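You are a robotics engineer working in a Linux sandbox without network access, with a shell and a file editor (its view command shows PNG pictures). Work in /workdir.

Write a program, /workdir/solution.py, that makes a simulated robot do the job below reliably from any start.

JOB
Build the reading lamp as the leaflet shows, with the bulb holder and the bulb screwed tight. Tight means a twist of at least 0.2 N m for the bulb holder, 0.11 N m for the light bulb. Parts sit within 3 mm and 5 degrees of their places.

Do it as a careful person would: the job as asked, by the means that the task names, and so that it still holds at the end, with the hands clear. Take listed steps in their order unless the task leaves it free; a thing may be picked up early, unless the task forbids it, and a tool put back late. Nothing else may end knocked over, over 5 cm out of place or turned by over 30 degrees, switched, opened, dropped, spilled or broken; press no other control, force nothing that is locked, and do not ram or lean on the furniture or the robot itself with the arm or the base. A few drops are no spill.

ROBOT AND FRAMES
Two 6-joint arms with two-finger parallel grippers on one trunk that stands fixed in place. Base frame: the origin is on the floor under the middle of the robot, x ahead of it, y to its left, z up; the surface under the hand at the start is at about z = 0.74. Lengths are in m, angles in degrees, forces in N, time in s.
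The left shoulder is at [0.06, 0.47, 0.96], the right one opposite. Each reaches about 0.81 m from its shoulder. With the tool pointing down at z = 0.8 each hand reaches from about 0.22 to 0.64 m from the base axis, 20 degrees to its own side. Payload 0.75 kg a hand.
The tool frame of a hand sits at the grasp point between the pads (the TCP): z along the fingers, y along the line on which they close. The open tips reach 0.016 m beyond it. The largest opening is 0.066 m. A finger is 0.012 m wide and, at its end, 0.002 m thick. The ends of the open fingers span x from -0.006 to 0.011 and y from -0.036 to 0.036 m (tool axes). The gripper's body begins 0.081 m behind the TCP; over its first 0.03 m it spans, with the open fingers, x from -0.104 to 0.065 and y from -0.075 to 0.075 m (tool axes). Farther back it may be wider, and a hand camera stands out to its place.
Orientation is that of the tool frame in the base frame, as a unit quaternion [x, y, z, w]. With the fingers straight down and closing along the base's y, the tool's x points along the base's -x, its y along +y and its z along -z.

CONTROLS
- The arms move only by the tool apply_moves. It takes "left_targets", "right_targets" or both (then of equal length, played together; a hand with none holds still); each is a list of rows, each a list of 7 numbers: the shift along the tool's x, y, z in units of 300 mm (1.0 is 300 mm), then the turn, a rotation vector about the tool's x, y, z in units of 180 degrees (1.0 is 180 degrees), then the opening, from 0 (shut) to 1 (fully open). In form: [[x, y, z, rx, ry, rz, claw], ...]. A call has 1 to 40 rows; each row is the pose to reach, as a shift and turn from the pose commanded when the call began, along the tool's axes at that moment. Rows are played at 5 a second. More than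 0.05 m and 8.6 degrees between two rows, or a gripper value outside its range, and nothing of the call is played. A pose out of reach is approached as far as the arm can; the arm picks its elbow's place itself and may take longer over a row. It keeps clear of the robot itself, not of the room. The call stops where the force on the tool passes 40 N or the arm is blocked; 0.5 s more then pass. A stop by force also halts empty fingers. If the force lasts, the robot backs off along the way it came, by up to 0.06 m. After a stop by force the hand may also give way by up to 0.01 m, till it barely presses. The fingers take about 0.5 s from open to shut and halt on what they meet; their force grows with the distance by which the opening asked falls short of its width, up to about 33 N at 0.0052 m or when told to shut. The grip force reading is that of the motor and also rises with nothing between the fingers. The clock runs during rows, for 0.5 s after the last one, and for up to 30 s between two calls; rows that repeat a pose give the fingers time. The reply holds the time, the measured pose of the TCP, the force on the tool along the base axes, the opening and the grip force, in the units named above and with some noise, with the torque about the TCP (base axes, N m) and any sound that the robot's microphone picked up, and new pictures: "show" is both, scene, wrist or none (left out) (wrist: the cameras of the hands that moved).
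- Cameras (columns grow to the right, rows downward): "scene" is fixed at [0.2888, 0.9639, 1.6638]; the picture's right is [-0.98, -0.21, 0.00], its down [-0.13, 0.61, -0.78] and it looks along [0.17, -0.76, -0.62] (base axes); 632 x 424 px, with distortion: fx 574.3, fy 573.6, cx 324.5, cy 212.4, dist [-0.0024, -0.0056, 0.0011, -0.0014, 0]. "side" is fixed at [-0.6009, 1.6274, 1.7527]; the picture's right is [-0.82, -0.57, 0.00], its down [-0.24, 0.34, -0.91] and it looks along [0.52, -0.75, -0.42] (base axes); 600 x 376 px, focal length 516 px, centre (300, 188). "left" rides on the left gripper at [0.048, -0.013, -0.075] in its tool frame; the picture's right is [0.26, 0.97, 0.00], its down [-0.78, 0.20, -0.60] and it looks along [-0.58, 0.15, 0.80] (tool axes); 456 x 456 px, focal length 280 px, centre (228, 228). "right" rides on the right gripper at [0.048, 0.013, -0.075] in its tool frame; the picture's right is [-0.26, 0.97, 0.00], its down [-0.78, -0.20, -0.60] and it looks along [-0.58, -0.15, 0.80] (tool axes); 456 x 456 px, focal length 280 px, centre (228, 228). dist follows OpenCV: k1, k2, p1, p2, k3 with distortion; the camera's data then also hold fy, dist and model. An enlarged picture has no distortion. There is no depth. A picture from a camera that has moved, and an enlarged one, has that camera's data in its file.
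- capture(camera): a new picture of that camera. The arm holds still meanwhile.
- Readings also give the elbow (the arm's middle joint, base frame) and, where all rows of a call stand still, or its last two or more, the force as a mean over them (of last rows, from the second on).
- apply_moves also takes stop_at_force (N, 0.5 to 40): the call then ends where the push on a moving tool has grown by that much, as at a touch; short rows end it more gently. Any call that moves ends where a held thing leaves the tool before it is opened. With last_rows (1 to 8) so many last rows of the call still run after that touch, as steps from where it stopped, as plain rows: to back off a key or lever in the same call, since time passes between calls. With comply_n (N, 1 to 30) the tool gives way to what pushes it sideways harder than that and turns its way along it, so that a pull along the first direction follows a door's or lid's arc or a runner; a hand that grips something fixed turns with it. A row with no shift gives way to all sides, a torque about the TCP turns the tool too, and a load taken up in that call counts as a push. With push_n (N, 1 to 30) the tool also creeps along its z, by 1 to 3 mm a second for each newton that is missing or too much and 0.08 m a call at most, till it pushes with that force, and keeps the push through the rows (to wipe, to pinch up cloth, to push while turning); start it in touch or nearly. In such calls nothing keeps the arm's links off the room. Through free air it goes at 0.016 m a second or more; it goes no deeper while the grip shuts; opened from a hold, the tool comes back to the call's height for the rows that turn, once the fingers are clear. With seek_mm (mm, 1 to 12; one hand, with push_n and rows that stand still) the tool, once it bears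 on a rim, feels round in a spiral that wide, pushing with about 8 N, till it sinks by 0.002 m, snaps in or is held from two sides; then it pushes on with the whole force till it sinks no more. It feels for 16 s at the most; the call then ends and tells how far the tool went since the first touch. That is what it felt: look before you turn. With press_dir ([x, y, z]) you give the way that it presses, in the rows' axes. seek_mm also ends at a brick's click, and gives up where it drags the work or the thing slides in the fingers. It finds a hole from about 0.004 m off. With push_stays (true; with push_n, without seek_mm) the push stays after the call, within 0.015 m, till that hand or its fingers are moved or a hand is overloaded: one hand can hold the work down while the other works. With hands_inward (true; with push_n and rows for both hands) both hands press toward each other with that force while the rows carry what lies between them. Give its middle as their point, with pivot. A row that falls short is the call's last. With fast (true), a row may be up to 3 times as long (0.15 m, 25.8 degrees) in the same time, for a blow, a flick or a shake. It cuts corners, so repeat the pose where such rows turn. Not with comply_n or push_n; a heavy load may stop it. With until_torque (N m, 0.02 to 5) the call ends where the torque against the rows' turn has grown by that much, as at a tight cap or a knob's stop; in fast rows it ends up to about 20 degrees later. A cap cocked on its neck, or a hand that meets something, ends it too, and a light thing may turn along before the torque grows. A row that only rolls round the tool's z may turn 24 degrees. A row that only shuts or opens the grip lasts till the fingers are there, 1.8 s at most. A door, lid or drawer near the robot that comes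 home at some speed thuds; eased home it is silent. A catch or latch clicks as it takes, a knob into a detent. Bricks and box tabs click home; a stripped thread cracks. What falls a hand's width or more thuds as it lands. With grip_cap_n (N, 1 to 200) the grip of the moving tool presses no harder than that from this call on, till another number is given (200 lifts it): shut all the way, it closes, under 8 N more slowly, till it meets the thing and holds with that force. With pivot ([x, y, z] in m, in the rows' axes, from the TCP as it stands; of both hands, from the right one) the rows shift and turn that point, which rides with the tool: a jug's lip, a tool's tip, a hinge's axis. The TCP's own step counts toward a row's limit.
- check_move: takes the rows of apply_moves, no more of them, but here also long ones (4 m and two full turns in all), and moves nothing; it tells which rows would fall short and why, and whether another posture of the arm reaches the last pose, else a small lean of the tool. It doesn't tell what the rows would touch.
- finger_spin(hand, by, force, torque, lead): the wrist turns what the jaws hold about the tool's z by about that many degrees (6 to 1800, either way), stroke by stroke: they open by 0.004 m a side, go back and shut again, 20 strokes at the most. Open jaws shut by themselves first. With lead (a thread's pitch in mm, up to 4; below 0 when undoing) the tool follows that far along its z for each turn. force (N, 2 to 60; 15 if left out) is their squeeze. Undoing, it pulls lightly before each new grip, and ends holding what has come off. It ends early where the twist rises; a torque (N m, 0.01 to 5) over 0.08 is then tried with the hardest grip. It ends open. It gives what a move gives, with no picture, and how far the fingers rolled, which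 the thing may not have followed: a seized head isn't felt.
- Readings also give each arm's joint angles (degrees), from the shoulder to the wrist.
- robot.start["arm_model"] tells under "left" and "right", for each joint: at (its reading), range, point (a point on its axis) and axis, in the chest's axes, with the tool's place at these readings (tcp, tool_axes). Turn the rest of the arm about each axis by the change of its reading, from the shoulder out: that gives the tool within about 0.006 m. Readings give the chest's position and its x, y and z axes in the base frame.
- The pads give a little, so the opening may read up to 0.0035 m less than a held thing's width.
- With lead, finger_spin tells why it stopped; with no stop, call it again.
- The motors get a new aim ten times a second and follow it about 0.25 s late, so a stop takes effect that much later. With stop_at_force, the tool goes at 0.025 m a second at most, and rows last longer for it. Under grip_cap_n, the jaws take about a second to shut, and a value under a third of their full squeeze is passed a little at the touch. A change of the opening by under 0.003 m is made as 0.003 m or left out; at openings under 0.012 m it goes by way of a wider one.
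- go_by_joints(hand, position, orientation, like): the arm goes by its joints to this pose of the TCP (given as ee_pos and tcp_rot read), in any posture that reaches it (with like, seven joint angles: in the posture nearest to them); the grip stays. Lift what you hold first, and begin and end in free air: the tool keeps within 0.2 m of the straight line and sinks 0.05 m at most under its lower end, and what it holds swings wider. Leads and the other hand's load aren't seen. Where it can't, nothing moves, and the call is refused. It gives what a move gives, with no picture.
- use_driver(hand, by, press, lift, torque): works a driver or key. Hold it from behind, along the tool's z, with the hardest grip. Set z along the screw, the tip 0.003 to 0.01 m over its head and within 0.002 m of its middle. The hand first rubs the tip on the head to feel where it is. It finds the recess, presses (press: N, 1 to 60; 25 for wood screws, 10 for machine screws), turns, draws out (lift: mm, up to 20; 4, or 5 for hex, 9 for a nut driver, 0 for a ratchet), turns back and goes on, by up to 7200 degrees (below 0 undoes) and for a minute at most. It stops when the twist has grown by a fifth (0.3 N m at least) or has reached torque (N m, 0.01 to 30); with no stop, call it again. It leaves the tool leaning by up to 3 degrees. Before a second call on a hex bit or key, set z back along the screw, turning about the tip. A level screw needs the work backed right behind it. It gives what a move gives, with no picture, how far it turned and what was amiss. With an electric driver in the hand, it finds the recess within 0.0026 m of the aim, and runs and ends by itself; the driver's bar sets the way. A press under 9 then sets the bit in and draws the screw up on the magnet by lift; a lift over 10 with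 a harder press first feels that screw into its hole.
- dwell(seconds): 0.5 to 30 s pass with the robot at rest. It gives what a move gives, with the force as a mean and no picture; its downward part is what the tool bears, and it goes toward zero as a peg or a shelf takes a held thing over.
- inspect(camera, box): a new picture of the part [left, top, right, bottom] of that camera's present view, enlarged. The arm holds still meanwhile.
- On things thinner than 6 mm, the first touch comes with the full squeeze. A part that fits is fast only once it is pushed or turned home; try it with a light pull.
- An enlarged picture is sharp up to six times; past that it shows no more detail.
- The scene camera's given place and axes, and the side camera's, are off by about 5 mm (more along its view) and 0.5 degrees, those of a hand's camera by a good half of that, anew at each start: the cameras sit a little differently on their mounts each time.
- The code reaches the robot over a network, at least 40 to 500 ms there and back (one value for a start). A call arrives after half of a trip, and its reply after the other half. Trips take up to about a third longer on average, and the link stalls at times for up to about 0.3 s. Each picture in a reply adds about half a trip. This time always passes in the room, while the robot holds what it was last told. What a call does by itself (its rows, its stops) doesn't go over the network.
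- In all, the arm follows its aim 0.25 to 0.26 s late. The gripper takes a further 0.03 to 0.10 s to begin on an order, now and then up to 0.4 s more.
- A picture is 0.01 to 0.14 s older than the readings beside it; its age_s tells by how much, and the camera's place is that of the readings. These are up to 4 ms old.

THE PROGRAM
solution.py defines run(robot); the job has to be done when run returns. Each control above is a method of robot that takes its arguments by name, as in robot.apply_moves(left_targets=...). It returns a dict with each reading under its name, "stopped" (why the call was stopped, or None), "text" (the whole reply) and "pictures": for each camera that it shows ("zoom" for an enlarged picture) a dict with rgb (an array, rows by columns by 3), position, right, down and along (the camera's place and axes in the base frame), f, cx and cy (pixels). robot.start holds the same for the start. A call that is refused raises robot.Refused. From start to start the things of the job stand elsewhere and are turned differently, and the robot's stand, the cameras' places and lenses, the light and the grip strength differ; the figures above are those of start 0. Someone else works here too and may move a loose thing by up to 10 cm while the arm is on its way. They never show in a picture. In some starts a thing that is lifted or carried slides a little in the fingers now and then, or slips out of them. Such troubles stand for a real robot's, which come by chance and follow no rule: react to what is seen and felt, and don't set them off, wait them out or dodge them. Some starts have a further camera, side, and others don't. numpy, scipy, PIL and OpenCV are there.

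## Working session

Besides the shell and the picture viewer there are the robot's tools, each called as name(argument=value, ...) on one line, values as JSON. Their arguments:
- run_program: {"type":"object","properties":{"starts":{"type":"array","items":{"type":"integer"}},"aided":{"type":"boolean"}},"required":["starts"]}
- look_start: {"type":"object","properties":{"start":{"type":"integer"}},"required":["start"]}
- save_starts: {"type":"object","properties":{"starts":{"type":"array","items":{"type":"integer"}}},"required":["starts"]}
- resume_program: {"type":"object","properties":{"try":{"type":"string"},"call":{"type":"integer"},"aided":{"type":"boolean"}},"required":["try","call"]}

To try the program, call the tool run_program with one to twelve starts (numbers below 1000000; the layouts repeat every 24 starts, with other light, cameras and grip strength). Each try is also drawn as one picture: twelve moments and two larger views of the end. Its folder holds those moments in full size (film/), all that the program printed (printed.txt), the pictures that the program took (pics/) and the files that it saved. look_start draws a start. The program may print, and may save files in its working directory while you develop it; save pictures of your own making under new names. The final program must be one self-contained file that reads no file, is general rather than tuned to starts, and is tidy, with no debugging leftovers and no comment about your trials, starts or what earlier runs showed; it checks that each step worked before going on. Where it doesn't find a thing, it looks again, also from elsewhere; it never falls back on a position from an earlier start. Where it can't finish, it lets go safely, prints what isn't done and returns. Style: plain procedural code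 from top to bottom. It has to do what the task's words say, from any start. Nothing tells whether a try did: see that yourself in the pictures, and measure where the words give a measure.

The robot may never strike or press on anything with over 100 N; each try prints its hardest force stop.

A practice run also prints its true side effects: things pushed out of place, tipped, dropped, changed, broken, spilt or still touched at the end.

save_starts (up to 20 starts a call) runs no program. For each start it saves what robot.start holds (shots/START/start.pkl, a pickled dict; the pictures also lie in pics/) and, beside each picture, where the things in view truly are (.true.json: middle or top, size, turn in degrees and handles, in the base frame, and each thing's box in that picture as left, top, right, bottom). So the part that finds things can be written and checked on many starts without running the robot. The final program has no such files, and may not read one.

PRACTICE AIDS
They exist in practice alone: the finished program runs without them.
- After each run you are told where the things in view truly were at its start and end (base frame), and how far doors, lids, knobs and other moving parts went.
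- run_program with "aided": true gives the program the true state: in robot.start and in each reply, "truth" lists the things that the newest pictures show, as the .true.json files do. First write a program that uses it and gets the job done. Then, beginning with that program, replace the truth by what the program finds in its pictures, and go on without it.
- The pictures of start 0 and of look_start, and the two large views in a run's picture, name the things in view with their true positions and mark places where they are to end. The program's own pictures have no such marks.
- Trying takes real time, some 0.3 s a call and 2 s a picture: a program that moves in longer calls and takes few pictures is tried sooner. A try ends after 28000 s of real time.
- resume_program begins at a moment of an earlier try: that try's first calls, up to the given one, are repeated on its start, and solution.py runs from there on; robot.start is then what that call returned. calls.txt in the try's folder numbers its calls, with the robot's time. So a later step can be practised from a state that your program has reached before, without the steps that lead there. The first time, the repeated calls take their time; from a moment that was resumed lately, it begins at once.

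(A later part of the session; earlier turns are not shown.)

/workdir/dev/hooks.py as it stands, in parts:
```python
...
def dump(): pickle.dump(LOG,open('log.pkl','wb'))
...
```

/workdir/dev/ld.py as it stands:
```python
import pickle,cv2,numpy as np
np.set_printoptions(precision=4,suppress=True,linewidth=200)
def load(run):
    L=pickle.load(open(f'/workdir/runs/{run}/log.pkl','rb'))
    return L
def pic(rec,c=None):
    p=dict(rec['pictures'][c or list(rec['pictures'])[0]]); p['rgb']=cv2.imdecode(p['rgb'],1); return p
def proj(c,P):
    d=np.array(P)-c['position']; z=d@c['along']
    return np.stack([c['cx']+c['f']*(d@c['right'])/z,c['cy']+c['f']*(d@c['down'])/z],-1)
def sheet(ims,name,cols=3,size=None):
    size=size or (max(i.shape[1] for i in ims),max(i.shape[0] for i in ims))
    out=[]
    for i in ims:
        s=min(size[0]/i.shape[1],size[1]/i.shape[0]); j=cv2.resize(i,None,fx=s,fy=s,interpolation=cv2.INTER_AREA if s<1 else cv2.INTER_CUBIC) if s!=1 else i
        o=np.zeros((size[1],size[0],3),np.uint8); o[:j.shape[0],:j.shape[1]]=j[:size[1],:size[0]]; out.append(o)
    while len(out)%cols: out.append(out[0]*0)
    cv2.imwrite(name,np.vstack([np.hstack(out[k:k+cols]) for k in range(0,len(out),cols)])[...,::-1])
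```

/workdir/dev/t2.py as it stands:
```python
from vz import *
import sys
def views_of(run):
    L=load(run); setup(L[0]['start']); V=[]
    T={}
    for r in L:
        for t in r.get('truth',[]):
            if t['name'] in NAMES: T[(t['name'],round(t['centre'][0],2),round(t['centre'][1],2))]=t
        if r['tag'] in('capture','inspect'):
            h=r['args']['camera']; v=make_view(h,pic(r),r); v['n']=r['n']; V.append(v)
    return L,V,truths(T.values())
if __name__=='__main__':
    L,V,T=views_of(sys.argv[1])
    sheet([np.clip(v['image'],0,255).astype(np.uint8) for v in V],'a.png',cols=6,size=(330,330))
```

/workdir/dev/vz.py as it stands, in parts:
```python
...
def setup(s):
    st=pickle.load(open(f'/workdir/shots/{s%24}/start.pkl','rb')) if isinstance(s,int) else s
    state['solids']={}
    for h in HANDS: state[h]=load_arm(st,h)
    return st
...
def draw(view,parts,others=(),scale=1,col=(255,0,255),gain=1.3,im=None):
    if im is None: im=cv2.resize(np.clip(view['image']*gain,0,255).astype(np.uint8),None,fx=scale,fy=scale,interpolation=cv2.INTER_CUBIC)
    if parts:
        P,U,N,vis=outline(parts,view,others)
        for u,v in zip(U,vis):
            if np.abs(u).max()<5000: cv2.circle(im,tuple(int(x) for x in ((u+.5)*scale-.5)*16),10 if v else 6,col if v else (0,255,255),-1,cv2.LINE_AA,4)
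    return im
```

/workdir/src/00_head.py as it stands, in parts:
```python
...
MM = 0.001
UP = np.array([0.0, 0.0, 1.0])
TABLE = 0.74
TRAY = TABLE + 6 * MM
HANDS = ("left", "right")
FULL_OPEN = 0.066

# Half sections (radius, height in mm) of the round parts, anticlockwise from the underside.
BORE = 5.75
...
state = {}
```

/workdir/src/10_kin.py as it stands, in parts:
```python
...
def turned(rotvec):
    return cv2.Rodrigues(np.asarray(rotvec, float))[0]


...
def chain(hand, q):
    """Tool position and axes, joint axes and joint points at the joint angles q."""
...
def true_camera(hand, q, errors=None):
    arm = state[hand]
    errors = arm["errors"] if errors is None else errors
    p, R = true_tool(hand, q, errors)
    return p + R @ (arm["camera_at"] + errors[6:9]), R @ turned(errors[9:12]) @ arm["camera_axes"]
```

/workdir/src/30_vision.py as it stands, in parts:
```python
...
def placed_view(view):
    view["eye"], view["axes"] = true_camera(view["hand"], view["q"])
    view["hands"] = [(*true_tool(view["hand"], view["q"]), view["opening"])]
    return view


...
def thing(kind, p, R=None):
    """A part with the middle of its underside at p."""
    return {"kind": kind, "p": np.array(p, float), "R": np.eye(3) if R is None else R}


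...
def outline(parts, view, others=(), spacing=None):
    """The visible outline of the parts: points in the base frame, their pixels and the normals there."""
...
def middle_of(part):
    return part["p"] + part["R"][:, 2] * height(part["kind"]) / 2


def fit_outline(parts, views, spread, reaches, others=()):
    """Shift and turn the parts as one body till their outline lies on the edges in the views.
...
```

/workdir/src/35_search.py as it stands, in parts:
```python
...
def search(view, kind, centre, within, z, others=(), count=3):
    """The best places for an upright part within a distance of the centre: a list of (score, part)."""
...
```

View /workdir/dev/a.png

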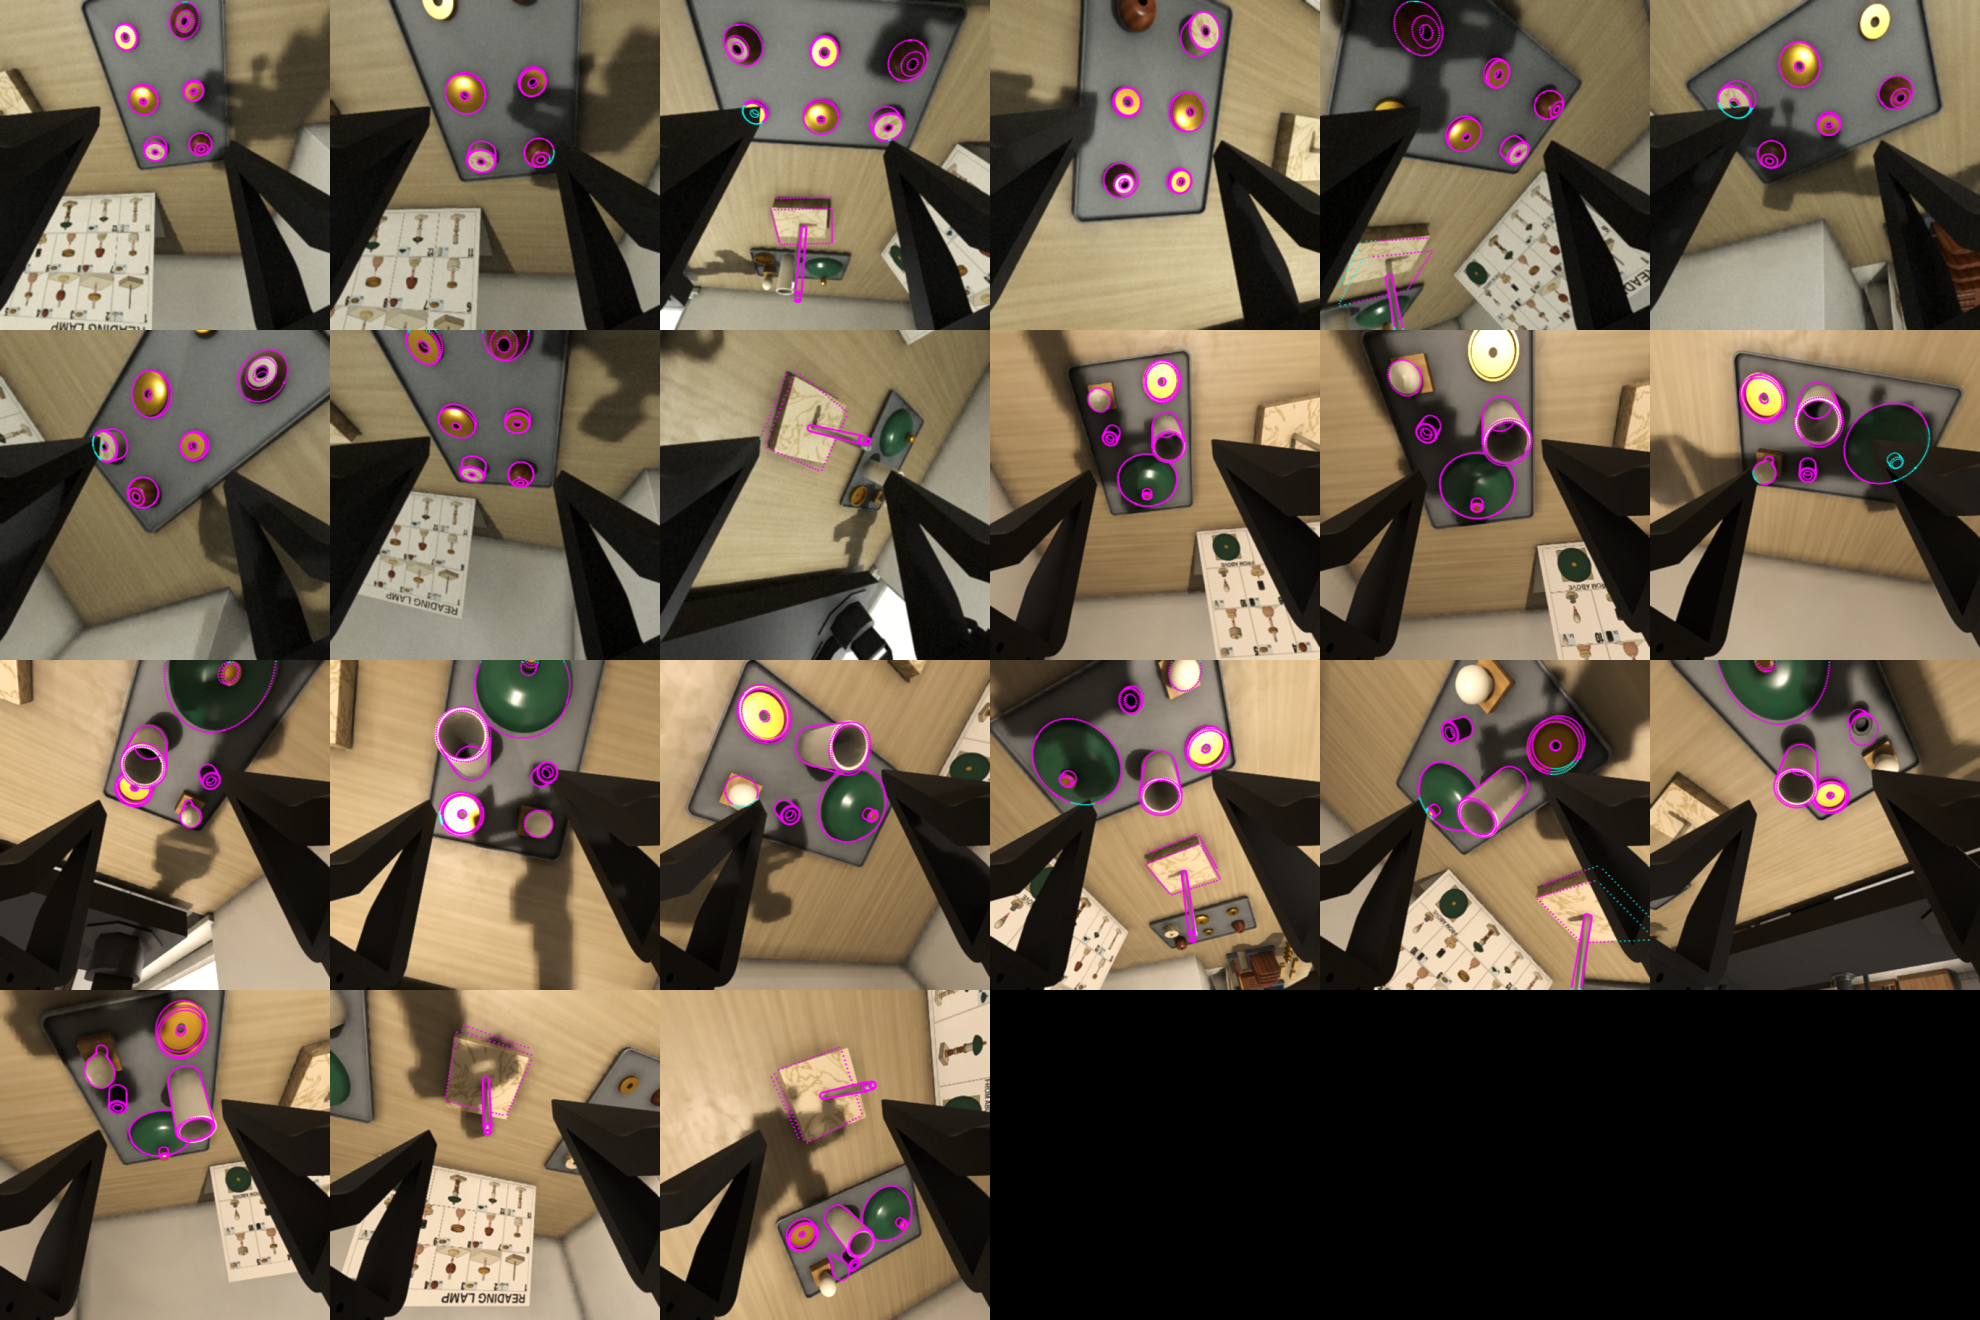

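```bash
cd /workdir; cat > src/40_calib.py <<'E'


# ---------------------------------------------------------------- calibration

def resting(kind):
    """The height of a part's underside as it is laid out."""
    return TABLE if kind == "foot" else TRAY + 4 * MM if kind == "bulb" else TRAY


def adjust(sightings, parts):
    """Find the joint offsets, the cameras' mounts and the parts' places that best explain the sightings."""
    spread = np.array([0.05] * 6 + [4 * MM] * 3 + [0.006] * 3)
    views = {id(view): view for view, _, _ in sightings}
    middles = np.array([middle_of(part) for part in parts])

    def misses(x):
        errors = dict(zip(HANDS, x[:24].reshape(2, 12) * spread))
        places = middles + x[24:].reshape(-1, 3) * [0.05, 0.05, 0.5 * MM]
        cameras = {key: true_camera(view["hand"], view["q"], errors[view["hand"]]) for key, view in views.items()}
        out = []
        for view, index, ray in sightings:
            eye, axes = cameras[id(view)]
            local = (places[index] - eye) @ axes
            out.append((local[:2] / local[2] - ray) / 0.0015)
        return np.array(out)

    x = np.r_[np.concatenate([state[hand]["errors"] / spread for hand in HANDS]), np.zeros(middles.size)]
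    for soft in (30, 10, 4, 2, 1.5, 1.5):
        now = misses(x)
        J = np.stack([(misses(x + 1e-4 * e) - now).ravel() / 1e-4 for e in np.eye(len(x))], 1)
        w = np.repeat(1 / (1 + (now ** 2).sum(1) / soft ** 2), 2)
        x = x - np.linalg.solve((J.T * w) @ J + np.eye(len(x)), (J.T * w) @ now.ravel() + x)
    for hand, errors in zip(HANDS, x[:24].reshape(2, 12) * spread):
        state[hand]["errors"] = errors
    for part, shift in zip(parts, x[24:].reshape(-1, 3) * 0.05):
        part["p"][:2] += shift[:2]
    for view in views.values():
        placed_view(view)
    return np.linalg.norm(misses(x), axis=1) * 0.0015


def sight(view, part, others, reaches):
    """The direction in which the view shows the middle of a part that is about there, or None."""
    points, _, _, visible = outline([part], view, others)
    if len(points) < 20 or visible.mean() < 0.75:
        return None
    turn = 0.1 if part["kind"] == "foot" else 1e-5
    (fitted,), share = fit_outline([part], [view], [0.01, 0.01, 0.01, 1e-5, 1e-5, turn], reaches, others)
    local = (middle_of(fitted) - view["eye"]) @ view["axes"]
    return local[:2] / local[2] if share > 0.35 else None


def calibrate(views, parts):
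    """Calibrate both arms from views of the parts; gives the typical angle by which the views still disagree."""
    sightings = []
    for view in views:
        for index, part in enumerate(parts):
            if part["kind"] in KINDS[view["hand"]] + ["foot"]:
                for score, found in search(view, part["kind"], part["p"], 0.06, part["p"][2], count=1):
                    ray = sight(view, found, [], (4 * MM, 2 * MM)) if score > 0.25 else None
                    if ray is not None:
                        sightings.append((view, index, ray))
    for reaches in ((6 * MM, 3 * MM, 2 * MM), (3 * MM, 2 * MM, MM), None):
        misses = adjust(sightings, parts)
        if reaches:
            sightings = []
            for view in views:
                for index, part in enumerate(parts):
                    ray = sight(view, part, [other for other in parts if other is not part], reaches)
                    if ray is not None:
                        sightings.append((view, index, ray))
    state['dbg'] = sightings, misses
    return float(np.median(misses))
E
python3 - <<'E'
import re
s=open('/workdir/src/00_head.py').read()
s=s.replace('FULL_OPEN = 0.066\n','FULL_OPEN = 0.066\nKINDS = {"left": ["collar", "ball", "ring", "drum", "cone"], "right": ["dish", "holder", "bulb", "sleeve", "shade"]}\n')
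open('/workdir/src/00_head.py','w').write(s)
E
cd dev; cat > t4.py <<'E'
from t2 import *
import time
def calib_run(run,verbose=True):
    L,V,T=views_of(run)
    t0=time.time()
    parts=[]
    for h in HANDS:
        v=[v for v in V if v['hand']==h][0]
        for k in KINDS[h]:
            b=search(v,k,[.5,.25 if h=='left' else -.35],0.3,resting(k),count=3)
            if verbose: print(k,[(round(s,2),p['p'][:2].round(3)) for s,p in b])
            parts+= [p for s,p in b[:2 if k=='ring' else 1]]
    v=V[-2]; b=search(v,'foot',[.55,-.07],.12,TABLE); parts.append(b[0][1])
    if verbose: print('foot',[(round(s,2),p['p'][:2].round(3)) for s,p in b],time.time()-t0)
    m=calibrate(V,parts)
    S,M=state['dbg']
    print(run,'median miss px',round(m*280,2),'n',len(S),'90%',np.percentile(M*280,90).round(2),'time',round(time.time()-t0))
    for h in HANDS:
        e=state[h]['errors']; print(h,np.degrees(e[:6]).round(2),(e[6:9]*1000).round(1),np.degrees(e[9:]).round(2))
    for i,p in enumerate(parts):
        t=min([t for t in T if t['kind']==p['kind']],key=lambda t:np.linalg.norm(t['p']-p['p']))
        mm=[m*280 for s,m in zip(S,M) if s[1]==i]
        print('  ',p['kind'],((p['p']-t['p'])*1000).round(1),len(mm),np.round(mm,1))
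    return L,V,T,parts
if __name__=='__main__':
    for run in sys.argv[1:]:
        L,V,T,parts=calib_run(run)
        pickle.dump(({h:state[h]['errors'] for h in HANDS},parts),open(f'/workdir/runs/{run}/cal.pkl','wb'))
    sheet([draw(v,parts) for v in V],'a.png',cols=6,size=(330,330))
E
python3 t4.py 012_start8 012_start1
```

```text
collar [(0.75, array([0.565, 0.196])), (0.18, array([0.465, 0.194])), (0.18, array([0.573, 0.288]))]
ball [(0.7, array([0.664, 0.288])), (0.37, array([0.461, 0.282])), (0.09, array([0.557, 0.2  ]))]
ring [(0.82, array([0.562, 0.286])), (0.56, array([0.465, 0.194])), (0.54, array([0.553, 0.194]))]
drum [(0.79, array([0.662, 0.198])), (0.38, array([0.464, 0.196])), (0.29, array([0.466, 0.286]))]
cone [(0.67, array([0.67 , 0.288])), (0.4, array([0.462, 0.282])), (0.09, array([0.673, 0.195]))]
dish [(0.6, array([ 0.475, -0.345])), (0.13, array([ 0.5  , -0.441])), (0.12, array([ 0.584, -0.33 ]))]
holder [(0.45, array([ 0.558, -0.437])), (0.29, array([ 0.583, -0.343])), (0.24, array([ 0.521, -0.429]))]
bulb [(0.81, array([ 0.492, -0.442])), (0.39, array([ 0.529, -0.391])), (0.38, array([ 0.707, -0.447]))]
sleeve [(0.44, array([ 0.55 , -0.337])), (0.37, array([ 0.469, -0.35 ])), (0.35, array([ 0.627, -0.262]))]
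shade [(0.6, array([ 0.675, -0.379])), (0.07, array([ 0.657, -0.443])), (0.06, array([ 0.55 , -0.432]))]
foot [(0.27, array([0.557, 0.048])), (0.25, array([ 0.564, -0.084])), (0.24, array([ 0.471, -0.141]))] 9.915786266326904
012_start8 median miss px 0.28 n 95 90% 1.27 time 44
left [-1.67  0.1  -0.36  4.19 -0.16  3.2 ] [ 1.9 -0.3 -0.2] [ 0.14 -0.34 -0.05]
right [-1.38 -0.72  0.49  2.35  2.85  0.96] [ 5.1  3.4 -6. ] [0.07 0.03 0.  ]
   collar [ 4.1 -0.3  0. ] 9 [0.2 0.4 0.3 0.1 0.1 0.3 0.3 0.1 1.7]
   ball [1.9 2.2 0. ] 8 [0.1 0.5 0.5 0.2 0.4 0.3 0.1 0.3]
   ring [ 2.1 -0.1  0. ] 9 [0.4 0.2 0.3 0.2 0.3 0.3 0.2 0.2 1. ]
   ring [ 4.1 -1.3  0. ] 5 [0.3 0.2 0.3 0.3 1.9]
   drum [2.7 1.9 0. ] 8 [0.1 0.5 0.2 0.2 0.2 0.1 0.1 1.1]
   cone [204.3  22.    0. ] 6 [2.4 1.9 0.2 1.7 0.3 2.1]
   dish [-7.9 -3.2  0. ] 11 [0.  0.2 0.  0.4 0.2 0.2 0.2 0.1 0.4 1.4 0.2]
   holder [-8.7 -5.4  0. ] 11 [0.1 0.1 0.5 0.2 0.5 0.1 0.5 0.3 0.2 1.4 0.4]
   bulb [-9.1 -3.7  0. ] 9 [0.6 0.3 0.2 0.6 0.2 0.2 0.5 1.1 0.2]
   sleeve [-8.4 -4.9  0. ] 12 [0.7 0.1 0.1 0.2 0.4 0.3 0.3 0.4 0.  0.3 1.5 0.3]
   shade [-8.5 -6.5  0. ] 7 [0.2 0.8 0.5 0.6 0.2 1.4 0.5]
   foot [  6.1 140.9   0. ] 0 []
collar [(0.76, array([0.55 , 0.179])), (0.28, array([0.562, 0.275])), (0.13, array([0.458, 0.285]))]
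ball [(0.7, array([0.661, 0.259])), (0.56, array([0.457, 0.282])), (0.1, array([0.682, 0.264]))]
ring [(0.8, array([0.56 , 0.271])), (0.58, array([0.538, 0.178])), (0.16, array([0.449, 0.19 ]))]
drum [(0.79, array([0.65 , 0.168])), (0.46, array([0.45 , 0.193])), (0.29, array([0.464, 0.284]))]
cone [(0.68, array([0.668, 0.258])), (0.62, array([0.458, 0.282])), (0.09, array([0.662, 0.163]))]
dish [(0.48, array([ 0.455, -0.32 ])), (0.17, array([ 0.47 , -0.418])), (0.13, array([ 0.67 , -0.384]))]
holder [(0.46, array([ 0.53, -0.42])), (0.31, array([ 0.433, -0.448])), (0.26, array([ 0.557, -0.312]))]
bulb [(0.93, array([ 0.466, -0.421])), (0.4, array([ 0.442, -0.317])), (0.37, array([ 0.495, -0.125]))]
sleeve [(0.53, array([ 0.538, -0.321])), (0.42, array([ 0.448, -0.327])), (0.27, array([ 0.442, -0.375]))]
shade [(0.57, array([ 0.646, -0.368])), (0.07, array([ 0.607, -0.432])), (0.07, array([ 0.511, -0.407]))]
foot [(0.27, array([ 0.457, -0.134])), (0.21, array([ 0.671, -0.134])), (0.19, array([ 0.539, -0.109]))] 11.388353109359741
012_start1 median miss px 0.31 n 99 90% 0.88 time 45
left [ 0.37 -0.31  0.19 -0.12  0.21  0.62] [-2.2  0.8  6.4] [ 0.06  0.25 -0.01]
right [ 1.06 -0.52  0.34 -1.55  0.2  -0.73] [-1.2 -1.5  0.2] [ 0.13  0.03 -0.  ]
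   collar [-1.7 -3.5  0. ] 9 [0.5 0.3 0.3 0.3 0.3 0.2 0.2 0.4 0.8]
   ball [-2.7 -2.3  0. ] 8 [0.2 0.8 0.2 0.4 0.1 0.3 0.3 0.9]
   ring [-2.9 -3.7  0. ] 8 [0.2 0.3 0.3 0.1 0.3 0.3 0.4 0. ]
   ring [ 87.5 -16.4   0. ] 9 [0.4 1.4 0.4 0.5 0.4 0.3 0.3 0.9 0.5]
   drum [-1.1 -2.6  0. ] 7 [0.4 0.3 0.3 0.5 0.1 0.2 0.1]
   cone [199. -25.   0.] 5 [2.8 0.1 1.9 0.4 1.2]
   dish [-3.4  2.5  0. ] 12 [0.2 0.7 0.3 0.1 0.1 0.5 0.2 0.2 0.1 0.2 0.1 0.3]
   holder [-1.9  3.1  0. ] 11 [0.4 0.4 0.4 0.3 0.3 0.1 0.9 0.4 0.5 0.3 0.5]
   bulb [-2.2  1.7  0. ] 9 [0.3 0.1 0.9 0.6 0.2 0.2 0.4 1.3 0.1]
   sleeve [-3.4  2.3  0. ] 12 [0.4 0.1 0.  0.4 0.3 0.3 0.2 0.3 0.2 0.5 0.2 0.1]
   shade [-3.4  4.3  0. ] 9 [0.9 0.2 0.3 0.6 1.1 0.4 0.5 0.3 0.3]
   foot [-91.9 -18.3   0. ] 0 []
```

```bash
cd /workdir/dev; cat > t5.py <<'E'
# calibrate with true landmarks -> runs/X/cal.pkl
from t2 import *
def true_cal(run):
    L,V,T=views_of(run)
    parts=[thing(t['kind'],t['p'],t['R']) for t in T]
    src=open('/workdir/src/40_calib.py').read().replace('[0.05, 0.05, 0.5 * MM]','[0.0005, 0.0005, 0.5 * MM]').replace('x[24:].reshape(-1, 3) * 0.05','x[24:].reshape(-1, 3) * 0.0005')
    g=dict(G); exec(src,g)
    m=g['calibrate'](V,parts)
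    print(run,m*280)
    for h in HANDS:
        e=state[h]['errors']; print(h,np.degrees(e[:6]).round(2),(e[6:9]*1000).round(1),np.degrees(e[9:]).round(2))
    pickle.dump(({h:state[h]['errors'] for h in HANDS},parts),open(f'/workdir/runs/{run}/cal.pkl','wb'))
for run in sys.argv[1:]: true_cal(run)
E
python3 t5.py 012_start1 012_start0 012_start2 > o1.txt & python3 t5.py 012_start8 012_start3 012_start5; wait; cat o1.txt
python3 - <<'E'
import sys; sys.path.insert(0,'/workdir/dev')
from ld import *
L=load('007_start1')
print([(i,r.get('tag'),list(r['pictures'])) for i,r in enumerate(L) if r.get('pictures')])
E
```

```text
012_start8 0.5950063921023772
left [-1.55  0.45 -0.64  4.26  0.19  2.17] [ 3.7 -1.2 -3.9] [-0.16 -0.51 -0.03]
right [-1.03 -0.67 -0.2   2.25  2.6   0.8 ] [ 4.8  3.1 -1.5] [ 0.03 -0.03  0.  ]
012_start3 0.1875596426062036
left [-0.16 -0.3   0.41  0.35 -0.33 -2.5 ] [-3.2 -0.2  0. ] [0.33 0.16 0.04]
right [-0.47  0.06 -0.19  0.99  0.26  6.92] [ 0.9  2.2 -4.8] [-0.2   0.11  0.09]
012_start5 0.41516111960729984
left [ 0.02  0.31 -0.16  0.66 -1.07  1.5 ] [ 2.9 -4.8 -8.6] [-0.08  0.08  0.  ]
right [-2.02  0.12 -0.32  4.62  1.35  0.32] [-2.1 -1.3  3.2] [ 0.1  -0.28  0.01]
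012_start1 0.31271255298285505
left [-0.01  0.02 -0.12 -0.16  0.37 -0.37] [-1.7  1.5  5.7] [ 0.04  0.13 -0.  ]
right [ 0.59 -0.53  0.18 -1.53  0.18 -0.71] [-0.7 -1.5  1.5] [ 0.15 -0.1  -0.  ]
012_start0 0.6199142857410417
left [-0.34  1.53 -1.38  1.74 -0.44  0.8 ] [  5.8  -2.4 -13.3] [-0.1  -0.34 -0.01]
right [-0.12 -0.7   0.09  0.29  1.62  3.07] [1.9 1.4 4.1] [ 0.09 -0.04  0.04]
012_start2 0.3010431310285128
left [-0.05 -0.22  0.31  0.21 -0.1  -2.28] [ 1.  -0.7 -6.1] [ 0.01 -0.07  0.04]
right [ 0.05  0.19 -0.28 -0.11  0.63  0.08] [-0.9 -2.4  0.6] [ 0.04 -0.21  0.01]
[(0, 'start', ['scene', 'right', 'left', 'side']), (3, 'pose', ['left']), (4, 'brass collar', ['zoom']), (5, 'cherry ball', ['zoom']), (6, 'brass ring', ['zoom']), (7, 'marble drum', ['zoom']), (8, 'brass ring', ['zoom']), (9, 'cherry cone', ['zoom']), (12, 'pose', ['left']), (13, 'brass collar', ['zoom']), (14, 'cherry ball', ['zoom']), (15, 'marble drum', ['zoom']), (16, 'brass ring', ['zoom']), (19, 'pose', ['left']), (20, 'brass collar', ['zoom']), (21, 'cherry ball', ['zoom']), (22, 'marble drum', ['zoom']), (23, 'brass ring', ['zoom']), (27, 'finger0.066', ['left']), (29, 'finger0.05', ['left']), (31, 'finger0.034', ['left']), (33, 'finger0.02', ['left']), (35, 'finger0', ['left']), (39, 'pose', ['right']), (40, 'brass dish', ['zoom']), (41, 'opal sleeve', ['zoom']), (42, 'lamp shade', ['zoom']), (43, 'bulb holder', ['zoom']), (44, 'light bulb', ['zoom']), (47, 'pose', ['right']), (48, 'lamp foot', ['zoom']), (49, 'brass dish', ['zoom']), (50, 'opal sleeve', ['zoom']), (51, 'lamp shade', ['zoom']), (52, 'bulb holder', ['zoom']), (53, 'light bulb', ['zoom']), (56, 'pose', ['right']), (57, 'brass dish', ['zoom']), (58, 'opal sleeve', ['zoom']), (59, 'lamp shade', ['zoom']), (60, 'bulb holder', ['zoom']),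 (61, 'light bulb', ['zoom']), (64, 'pose', ['right']), (65, 'opal sleeve', ['zoom']), (66, 'lamp shade', ['zoom']), (67, 'bulb holder', ['zoom']), (70, 'pose', ['right']), (71, 'lamp foot', ['zoom']), (72, 'tip', ['zoom']), (75, 'pose', ['right']), (76, 'lamp foot', ['zoom']), (77, 'tip', ['zoom']), (82, 'hand', ['right']), (83, 'hand', ['zoom']), (86, 'hand', ['right']), (87, 'hand', ['zoom'])]
```

```bash
cd /workdir/dev; cat > t6.py <<'E'
# collect sightings with true-landmark calibration, for error-model study
from t2 import *
for run in sys.argv[1:]:
    L,V,T=views_of(run)
    E,parts=pickle.load(open(f'/workdir/runs/{run}/cal.pkl','rb'))
    for h in HANDS: state[h]['errors']=E[h]
    S=[]
    for vi,v in enumerate(V):
        placed_view(v)
        for i,p in enumerate(parts):
            if p['kind']=='foot' or p['kind'] not in KINDS[v['hand']]: continue
            ray=sight(v,p,[o for o in parts if o is not p],(4*MM,2*MM,MM))
            if ray is not None: S.append((v['hand'],vi,v['q'],i,ray))
    pickle.dump((S,T,{h:state[h] for h in HANDS}),open(f'/workdir/runs/{run}/sight.pkl','wb'))
E
python3 t6.py 012_start1 012_start0 012_start2 & python3 t6.py 012_start8 012_start3 012_start5; wait
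cat > t7.py <<'E'
from vz import *
def torques(h,q):
    p,R,axes,points=chain(h,q)
    weights=[((points[1]+points[2])/2,7.8,1),((points[2]+points[4])/2,7.8,2),(p-0.13*R[:,2],8.8,5)]
    return np.array([sum(np.cross(at-points[j],-w*UP)@axes[j] for at,w,last in weights if j<=last) for j in range(6)])
def study(run,h,extra):
    S,T,A=pickle.load(open(f'/workdir/runs/{run}/sight.pkl','rb')); state[h]=A[h]
    S=[s for s in S if s[0]==h]; Q={s[1]:s[2] for s in S}; TQ={k:torques(h,q) for k,q in Q.items()}
    M=np.array([middle_of(t) for t in T]); q0=np.mean(list(Q.values()),0)
    sp=np.r_[[.05]*6,[4e-3]*3,[.006]*3, np.array([1e-9,.005,.01,.03,.03,1e-9])*('comp' in extra or 1e-9), [.02*('scale' in extra or 1e-9)]*6,[.01*('f' in extra or 1e-9)],[.004*('base' in extra or 1e-9)]*3,[.01*('tilt' in extra or 1e-9)]*2,[.02*('back' in extra or 1e-9)]*6, [3e-4]*M.size]
    def res(x):
        y=x*sp; out=[];C={}
        for k,q in Q.items():
            e=y[:12].copy(); e[:6]+=y[12:18]*TQ[k]+y[18:24]*(q-q0)+y[30:36]*np.tanh(TQ[k]/.02)
            eye,ax=true_camera(h,q,e); Rb=turned([y[28],y[29],0]); c=state[h]['point'][0]
            C[k]=c+Rb@(eye-c)+y[25:28],Rb@ax
        P=M+y[36:].reshape(-1,3)
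        for _,k,q,i,ray in S:
            l=(P[i]-C[k][0])@C[k][1]; out.append((l[:2]/l[2]*(1+y[24])-ray)/.001)
        return np.r_[np.ravel(out),x]
    r=least_squares(res,np.zeros(len(sp)),loss='soft_l1',f_scale=2,max_nfev=12)
    m=np.linalg.norm(r.fun[:2*len(S)].reshape(-1,2),axis=1)*.28; y=r.x*sp
    txt={'comp':np.degrees(y[12:18]).round(2),'scale':y[18:24].round(4),'f':y[24].round(4),'base':(y[25:28]*1e3).round(1),'tilt':np.degrees(y[28:30]).round(2),'back':np.degrees(y[30:36]).round(2)}
    print(run,h,extra,'cost %.0f med %.2f'%(r.cost,np.median(m)),np.degrees(y[:6]).round(1),(y[6:9]*1e3).round(1),*[txt[e] for e in extra])
if __name__=='__main__':
  for run in sys.argv[1:]:
    for h in HANDS:
        for extra in ([],['comp'],['scale'],['f'],['base'],['tilt'],['back']): study(run,h,extra)
        print()
E
python3 t7.py 012_start0 012_start5 > o1.txt & python3 t7.py 012_start8 012_start1; wait; cat o1.txt
```

```text
012_start8 left [] cost 105 med 0.58 [-1.5  0.1 -0.3  4.2  0.   2.4] [ 1.4 -0.7 -2.9]
012_start8 left ['comp'] cost 68 med 0.46 [-1.5 -0.9  0.1  4.2 -0.3  2.4] [ 0.8 -0.6 -1. ] [ 0.    0.06  0.08  0.23 -0.12  0.  ]
012_start8 left ['scale'] cost 58 med 0.38 [-1.5 -0.6  0.5  4.2 -0.3  2.3] [ 1.1 -0.7 -0.2] [ 0.0015  0.004  -0.0025 -0.003  -0.0019  0.0003]
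012_start8 left ['f'] cost 111 med 0.60 [-1.5  0.  -0.2  4.2 -0.   2.4] [ 1.2 -0.7 -2.4] -0.0006
012_start8 left ['base'] cost 67 med 0.48 [-1.5 -0.1 -0.1  4.2 -0.3  2.4] [ 0.7 -0.6 -0.2] [-2.4  1.3  0.8]
012_start8 left ['tilt'] cost 105 med 0.57 [-1.6  0.  -0.2  4.2  0.   2.4] [ 1.4 -0.7 -2.7] [-0.06  0.13]
012_start8 left ['back'] cost 86 med 0.57 [-1.5 -0.3  0.1  4.2 -0.   2.4] [ 1.4 -0.6 -0.7] [ 0.   -0.05  0.02  0.14 -0.16 -0.01]

012_start8 right [] cost 520 med 1.54 [-1.  -1.  -0.   2.3  2.5  0.5] [ 4.9  2.5 -0.3]
012_start8 right ['comp'] cost 183 med 0.59 [-1.   1.3  1.3  2.2  3.4  0.9] [ 5.6  3.5 -4.4] [ 0.   -0.11 -0.81 -0.65  0.78  0.  ]
012_start8 right ['scale'] cost 301 med 1.03 [-1.  -0.4 -0.9  2.3  3.1  0.6] [ 4.   2.6 -1.1] [-0.0056 -0.0063  0.0037 -0.0018 -0.0029 -0.0003]
012_start8 right ['f'] cost 516 med 1.53 [-1.  -0.9 -0.1  2.3  2.5  0.5] [4.3 2.3 0.5] -0.0044
012_start8 right ['base'] cost 368 med 1.09 [-1.  -1.2  0.5  2.3  2.5  0.6] [ 4.1  2.4 -0.8] [3.6 0.3 0.3]
012_start8 right ['tilt'] cost 506 med 1.47 [-1.  -0.6 -0.   2.3  2.4  0.5] [ 4.6  2.5 -0.4] [ 0.09 -0.32]
012_start8 right ['back'] cost 433 med 1.23 [-1.2 -0.5 -0.3  2.5  2.4  0.4] [ 4.7  3.  -1. ] [ 0.   -0.08 -0.06 -0.11  0.46  0.04]

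012_start1 left [] cost 32 med 0.26 [-0.1 -0.3  0.2 -0.1  0.2 -0.5] [-2.5  1.5  7.8]
012_start1 left ['comp'] cost 27 med 0.22 [-0.1 -0.2  0.2 -0.1  0.3 -0.5] [-2.2  1.5  7.7] [-0.   -0.01 -0.06  0.18  0.21  0.  ]
012_start1 left ['scale'] cost 24 med 0.22 [-0.1  0.4 -0.4 -0.1  0.3 -0.5] [-1.6  1.4  4.1] [-0.0074 -0.0044 -0.0007  0.0017  0.0013 -0.0006]
012_start1 left ['f'] cost 30 med 0.24 [-0.1 -0.4  0.2 -0.1  0.1 -0.5] [-3.1  1.7  9.5] -0.0077
012_start1 left ['base'] cost 25 med 0.24 [ 0.2 -0.   0.  -0.1  0.3 -0.2] [-1.9  1.5  6.1] [2.3 1.6 0.3]
012_start1 left ['tilt'] cost 31 med 0.26 [-0.1 -0.3  0.2 -0.1  0.1 -0.5] [-2.5  1.4  7.8] [-0.26  0.06]
012_start1 left ['back'] cost 29 med 0.24 [-0.1 -0.1  0.  -0.1  0.2 -0.5] [-2.7  1.5  7.1] [-0.   -0.02  0.   -0.01  0.09  0.27]

012_start1 right [] cost 70 med 0.33 [ 0.7 -0.7  0.3 -1.5  0.1 -0.8] [-0.8 -1.5  1. ]
012_start1 right ['comp'] cost 42 med 0.21 [ 0.7 -0.1  0.9 -1.6  0.3 -0.7] [-1.1 -1.6 -0.8] [ 0.   -0.   -0.27 -0.59  0.13  0.  ]
012_start1 right ['scale'] cost 44 med 0.24 [ 0.7 -0.1 -0.3 -1.5  0.3 -0.7] [-1.  -1.6 -0.5] [-0.0019  0.0045  0.0045  0.0036  0.0026 -0.0006]
012_start1 right ['f'] cost 69 med 0.34 [ 0.7 -0.7  0.4 -1.5  0.1 -0.8] [-1.2 -1.6  1.8] -0.0025
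012_start1 right ['base'] cost 40 med 0.29 [ 0.4 -0.2  0.3 -1.5  0.1 -0.7] [-1.5 -1.8  0.1] [2.1 2.7 3.1]
012_start1 right ['tilt'] cost 48 med 0.28 [ 0.7  0.8  0.1 -1.5 -0.  -0.6] [-2.  -1.7  0.5] [-0.04 -1.13]
012_start1 right ['back'] cost 47 med 0.24 [ 0.6 -0.5  0.3 -1.5 -0.  -0.6] [-1.3 -1.5  0.7] [ 0.   -0.08  0.04 -0.19  0.01 -0.14]

012_start0 left [] cost 136 med 0.62 [-0.3  1.8 -1.6  1.7 -0.3  1.2] [  5.7  -2.4 -14.8]
012_start0 left ['comp'] cost 44 med 0.31 [-0.3  0.1 -2.1  1.7 -0.9  1.1] [ 4.5 -2.9 -9.1] [-0.    0.05  0.49  1.08 -0.1  -0.  ]
012_start0 left ['scale'] cost 54 med 0.40 [-0.3 -1.1  0.9  1.7 -1.1  1.2] [ 2.6 -1.9 -1.9] [ 0.016   0.0061 -0.0043 -0.0101 -0.0057  0.0009]
012_start0 left ['f'] cost 134 med 0.58 [-0.3  1.9 -1.7  1.7 -0.3  1.2] [  6.4  -2.8 -16.6] 0.0089
012_start0 left ['base'] cost 33 med 0.23 [-0.3  0.1 -0.5  1.7 -1.3  1.2] [ 2.2 -2.4 -5.3] [-6.2  2.9 -1.7]
012_start0 left ['tilt'] cost 125 med 0.49 [-0.2 -0.2 -1.2  1.7 -0.3  1.3] [  6.3  -2.3 -12.2] [0.9  1.24]
012_start0 left ['back'] cost 67 med 0.41 [-0.3  0.4 -0.2  1.7 -0.6  1.2] [ 5.9 -1.8 -8.8] [-0.    0.06 -0.03  0.18 -0.59  0.02]

012_start0 right [] cost 264 med 0.91 [-0.1 -0.3 -0.4  0.3  1.8  2.8] [3.6 1.5 5.3]
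012_start0 right ['comp'] cost 115 med 0.48 [-0.   0.7  0.5  0.3  2.2  3. ] [2.7 1.5 2.7] [ 0.   -0.08 -0.4  -0.16  0.47  0.  ]
012_start0 right ['scale'] cost 147 med 0.60 [-0.1  0.6 -1.1  0.3  2.   3. ] [1.4 0.8 0.7] [-0.0097 -0.0054  0.0026  0.0032  0.0018 -0.0011]
012_start0 right ['f'] cost 260 med 0.97 [-0.1 -0.4 -0.3  0.3  1.7  2.8] [2.4 1.3 7.1] -0.0066
012_start0 right ['base'] cost 91 med 0.46 [-0.   0.  -0.1  0.3  2.   3. ] [1.7 1.2 0.8] [6.  1.1 0.9]
012_start0 right ['tilt'] cost 221 med 0.80 [-0.1  1.5 -0.6  0.3  1.7  2.9] [2.1 1.7 3.8] [ 0.51 -1.24]
012_start0 right ['back'] cost 270 med 1.07 [-0.1  0.1 -0.5  0.3  1.7  2.9] [2.  1.2 2.3] [-0.    0.02 -0.08 -0.27  0.07 -0.  ]

012_start5 left [] cost 140 med 0.69 [ 0.   0.7 -0.5  0.6 -0.8  1.9] [  4.5  -4.3 -11.2]
012_start5 left ['comp'] cost 47 med 0.35 [ 0.  -1.5 -0.5  0.6 -1.5  1.9] [ 3.4 -4.6 -4.8] [-0.    0.09  0.44  1.27  0.33 -0.  ]
012_start5 left ['scale'] cost 43 med 0.34 [ 0.  -1.5  1.5  0.6 -1.4  2. ] [ 2.6 -4.3 -1.4] [ 0.012   0.0072 -0.0033 -0.0088 -0.0048  0.0001]
012_start5 left ['f'] cost 115 med 0.62 [-0.   1.  -0.8  0.6 -0.6  1.9] [  5.8  -4.4 -13.4] 0.0064
012_start5 left ['base'] cost 40 med 0.27 [-0.  -0.6  0.5  0.6 -1.7  1.9] [ 2.2 -4.2 -2.7] [-5.5  2.2  0.5]
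012_start5 left ['tilt'] cost 137 med 0.64 [-0.  -0.1 -0.3  0.6 -0.8  1.9] [  4.6  -4.3 -10.3] [0.15 0.54]
012_start5 left ['back'] cost 71 med 0.38 [ 0.  -0.4  0.6  0.6 -1.   1.9] [ 4.8 -4.2 -6.1] [ 0.   -0.06  0.1   0.15 -0.46  0.09]

012_start5 right [] cost 133 med 0.60 [-2.1  0.  -0.4  4.7  1.3  0.2] [-1.3 -1.4  3.5]
012_start5 right ['comp'] cost 128 med 0.55 [-2.1  0.8  0.5  4.7  1.6  0.2] [-1.6 -1.6  1. ] [-0.   -0.02 -0.42 -1.04  0.17 -0.  ]
012_start5 right ['scale'] cost 116 med 0.54 [-2.   0.7 -0.9  4.6  1.5  0.1] [-2.6 -1.2  0.2] [-0.0048 -0.0001  0.0018  0.004   0.0008  0.0013]
012_start5 right ['f'] cost 159 med 0.68 [-2.1  0.3 -0.6  4.7  1.4  0.1] [-1.1 -1.4  1.9] 0.0024
012_start5 right ['base'] cost 55 med 0.33 [-1.5 -0.   0.1  4.7  1.2  0.6] [-2.4 -1.1  2.1] [ 4.3 -4.4  1.8]
012_start5 right ['tilt'] cost 148 med 0.64 [-2.   0.7 -0.6  4.7  1.3  0.2] [-2.1 -1.5  2.2] [-0.16 -0.45]
012_start5 right ['back'] cost 124 med 0.58 [-2.2  0.1 -0.5  4.8  1.3  0. ] [-1.9 -1.1  3.1] [-0.    0.02 -0.08  0.03  0.31 -0.08]
```

```bash
cd /workdir/dev; cat > t8.py <<'E'
from t2 import *
for s in (0,1,5,8):
    L=load(f'012_start{s}'); print(L[0]['chest position'],L[0]['chest axes'],L[5]['chest position'],L[5]['chest axes'],L[0]['start']['arm_model']['left']['point'][:2],L[0]['start']['arm_model']['right']['point'][:2])
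L=load('007_start1'); setup(1)
E,parts=pickle.load(open('/workdir/runs/012_start1/cal.pkl','rb'))
for h in HANDS: state[h]['errors']=E[h]
ims=[]
for i in (27,29,31,33,35):
    r=L[i]; print(r['left_gripper_width'])
    im=pic(r)['rgb']; ims.append(np.clip((im/255.)**.5*255*1.2,0,255).astype(np.uint8))
ims.append(np.clip((pic(L[83])['rgb']/255.)**.5*255*1.2,0,255).astype(np.uint8))
sheet(ims,'a.png',cols=3,size=(640,640))
E
python3 t8.py
```

```text
[-0.0001, -0.0, 0.9602] [[1.0, 0.0, 0.0], [0.0, 1.0, 0.0], [0.0, 0.0, 1.0]] [-0.0001, -0.0, 0.9602] [[1.0, 0.0, 0.0], [0.0, 1.0, 0.0], [0.0, 0.0, 1.0]] [[0.06, 0.47, -0.048], [0.06, 0.47, 0.0]] [[0.06, -0.47, -0.0481], [0.06, -0.47, 0.0]]
[0.0001, -0.0, 0.96] [[1.0, 0.0, 0.0], [0.0, 1.0, 0.0], [0.0, 0.0, 1.0]] [0.0001, -0.0, 0.96] [[1.0, 0.0, 0.0], [0.0, 1.0, 0.0], [0.0, 0.0, 1.0]] [[0.06, 0.47, -0.048], [0.06, 0.47, 0.0]] [[0.06, -0.47, -0.0481], [0.06, -0.47, 0.0]]
[0.0002, 0.0001, 0.96] [[1.0, 0.0, 0.0], [0.0, 1.0, 0.0], [0.0, 0.0, 1.0]] [0.0002, 0.0001, 0.96] [[1.0, 0.0, 0.0], [0.0, 1.0, 0.0], [0.0, 0.0, 1.0]] [[0.06, 0.47, -0.048], [0.06, 0.47, 0.0]] [[0.06, -0.47, -0.0481], [0.06, -0.47, 0.0]]
[0.0, -0.0, 0.9601] [[1.0, 0.0, 0.0], [0.0, 1.0, 0.0], [0.0, 0.0, 1.0]] [0.0, -0.0, 0.9601] [[1.0, 0.0, 0.0], [0.0, 1.0, 0.0], [0.0, 0.0, 1.0]] [[0.06, 0.47, -0.048], [0.06, 0.47, 0.0]] [[0.06, -0.47, -0.0481], [0.06, -0.47, 0.0]]
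0.066
0.05
0.034
0.02
0.0
```

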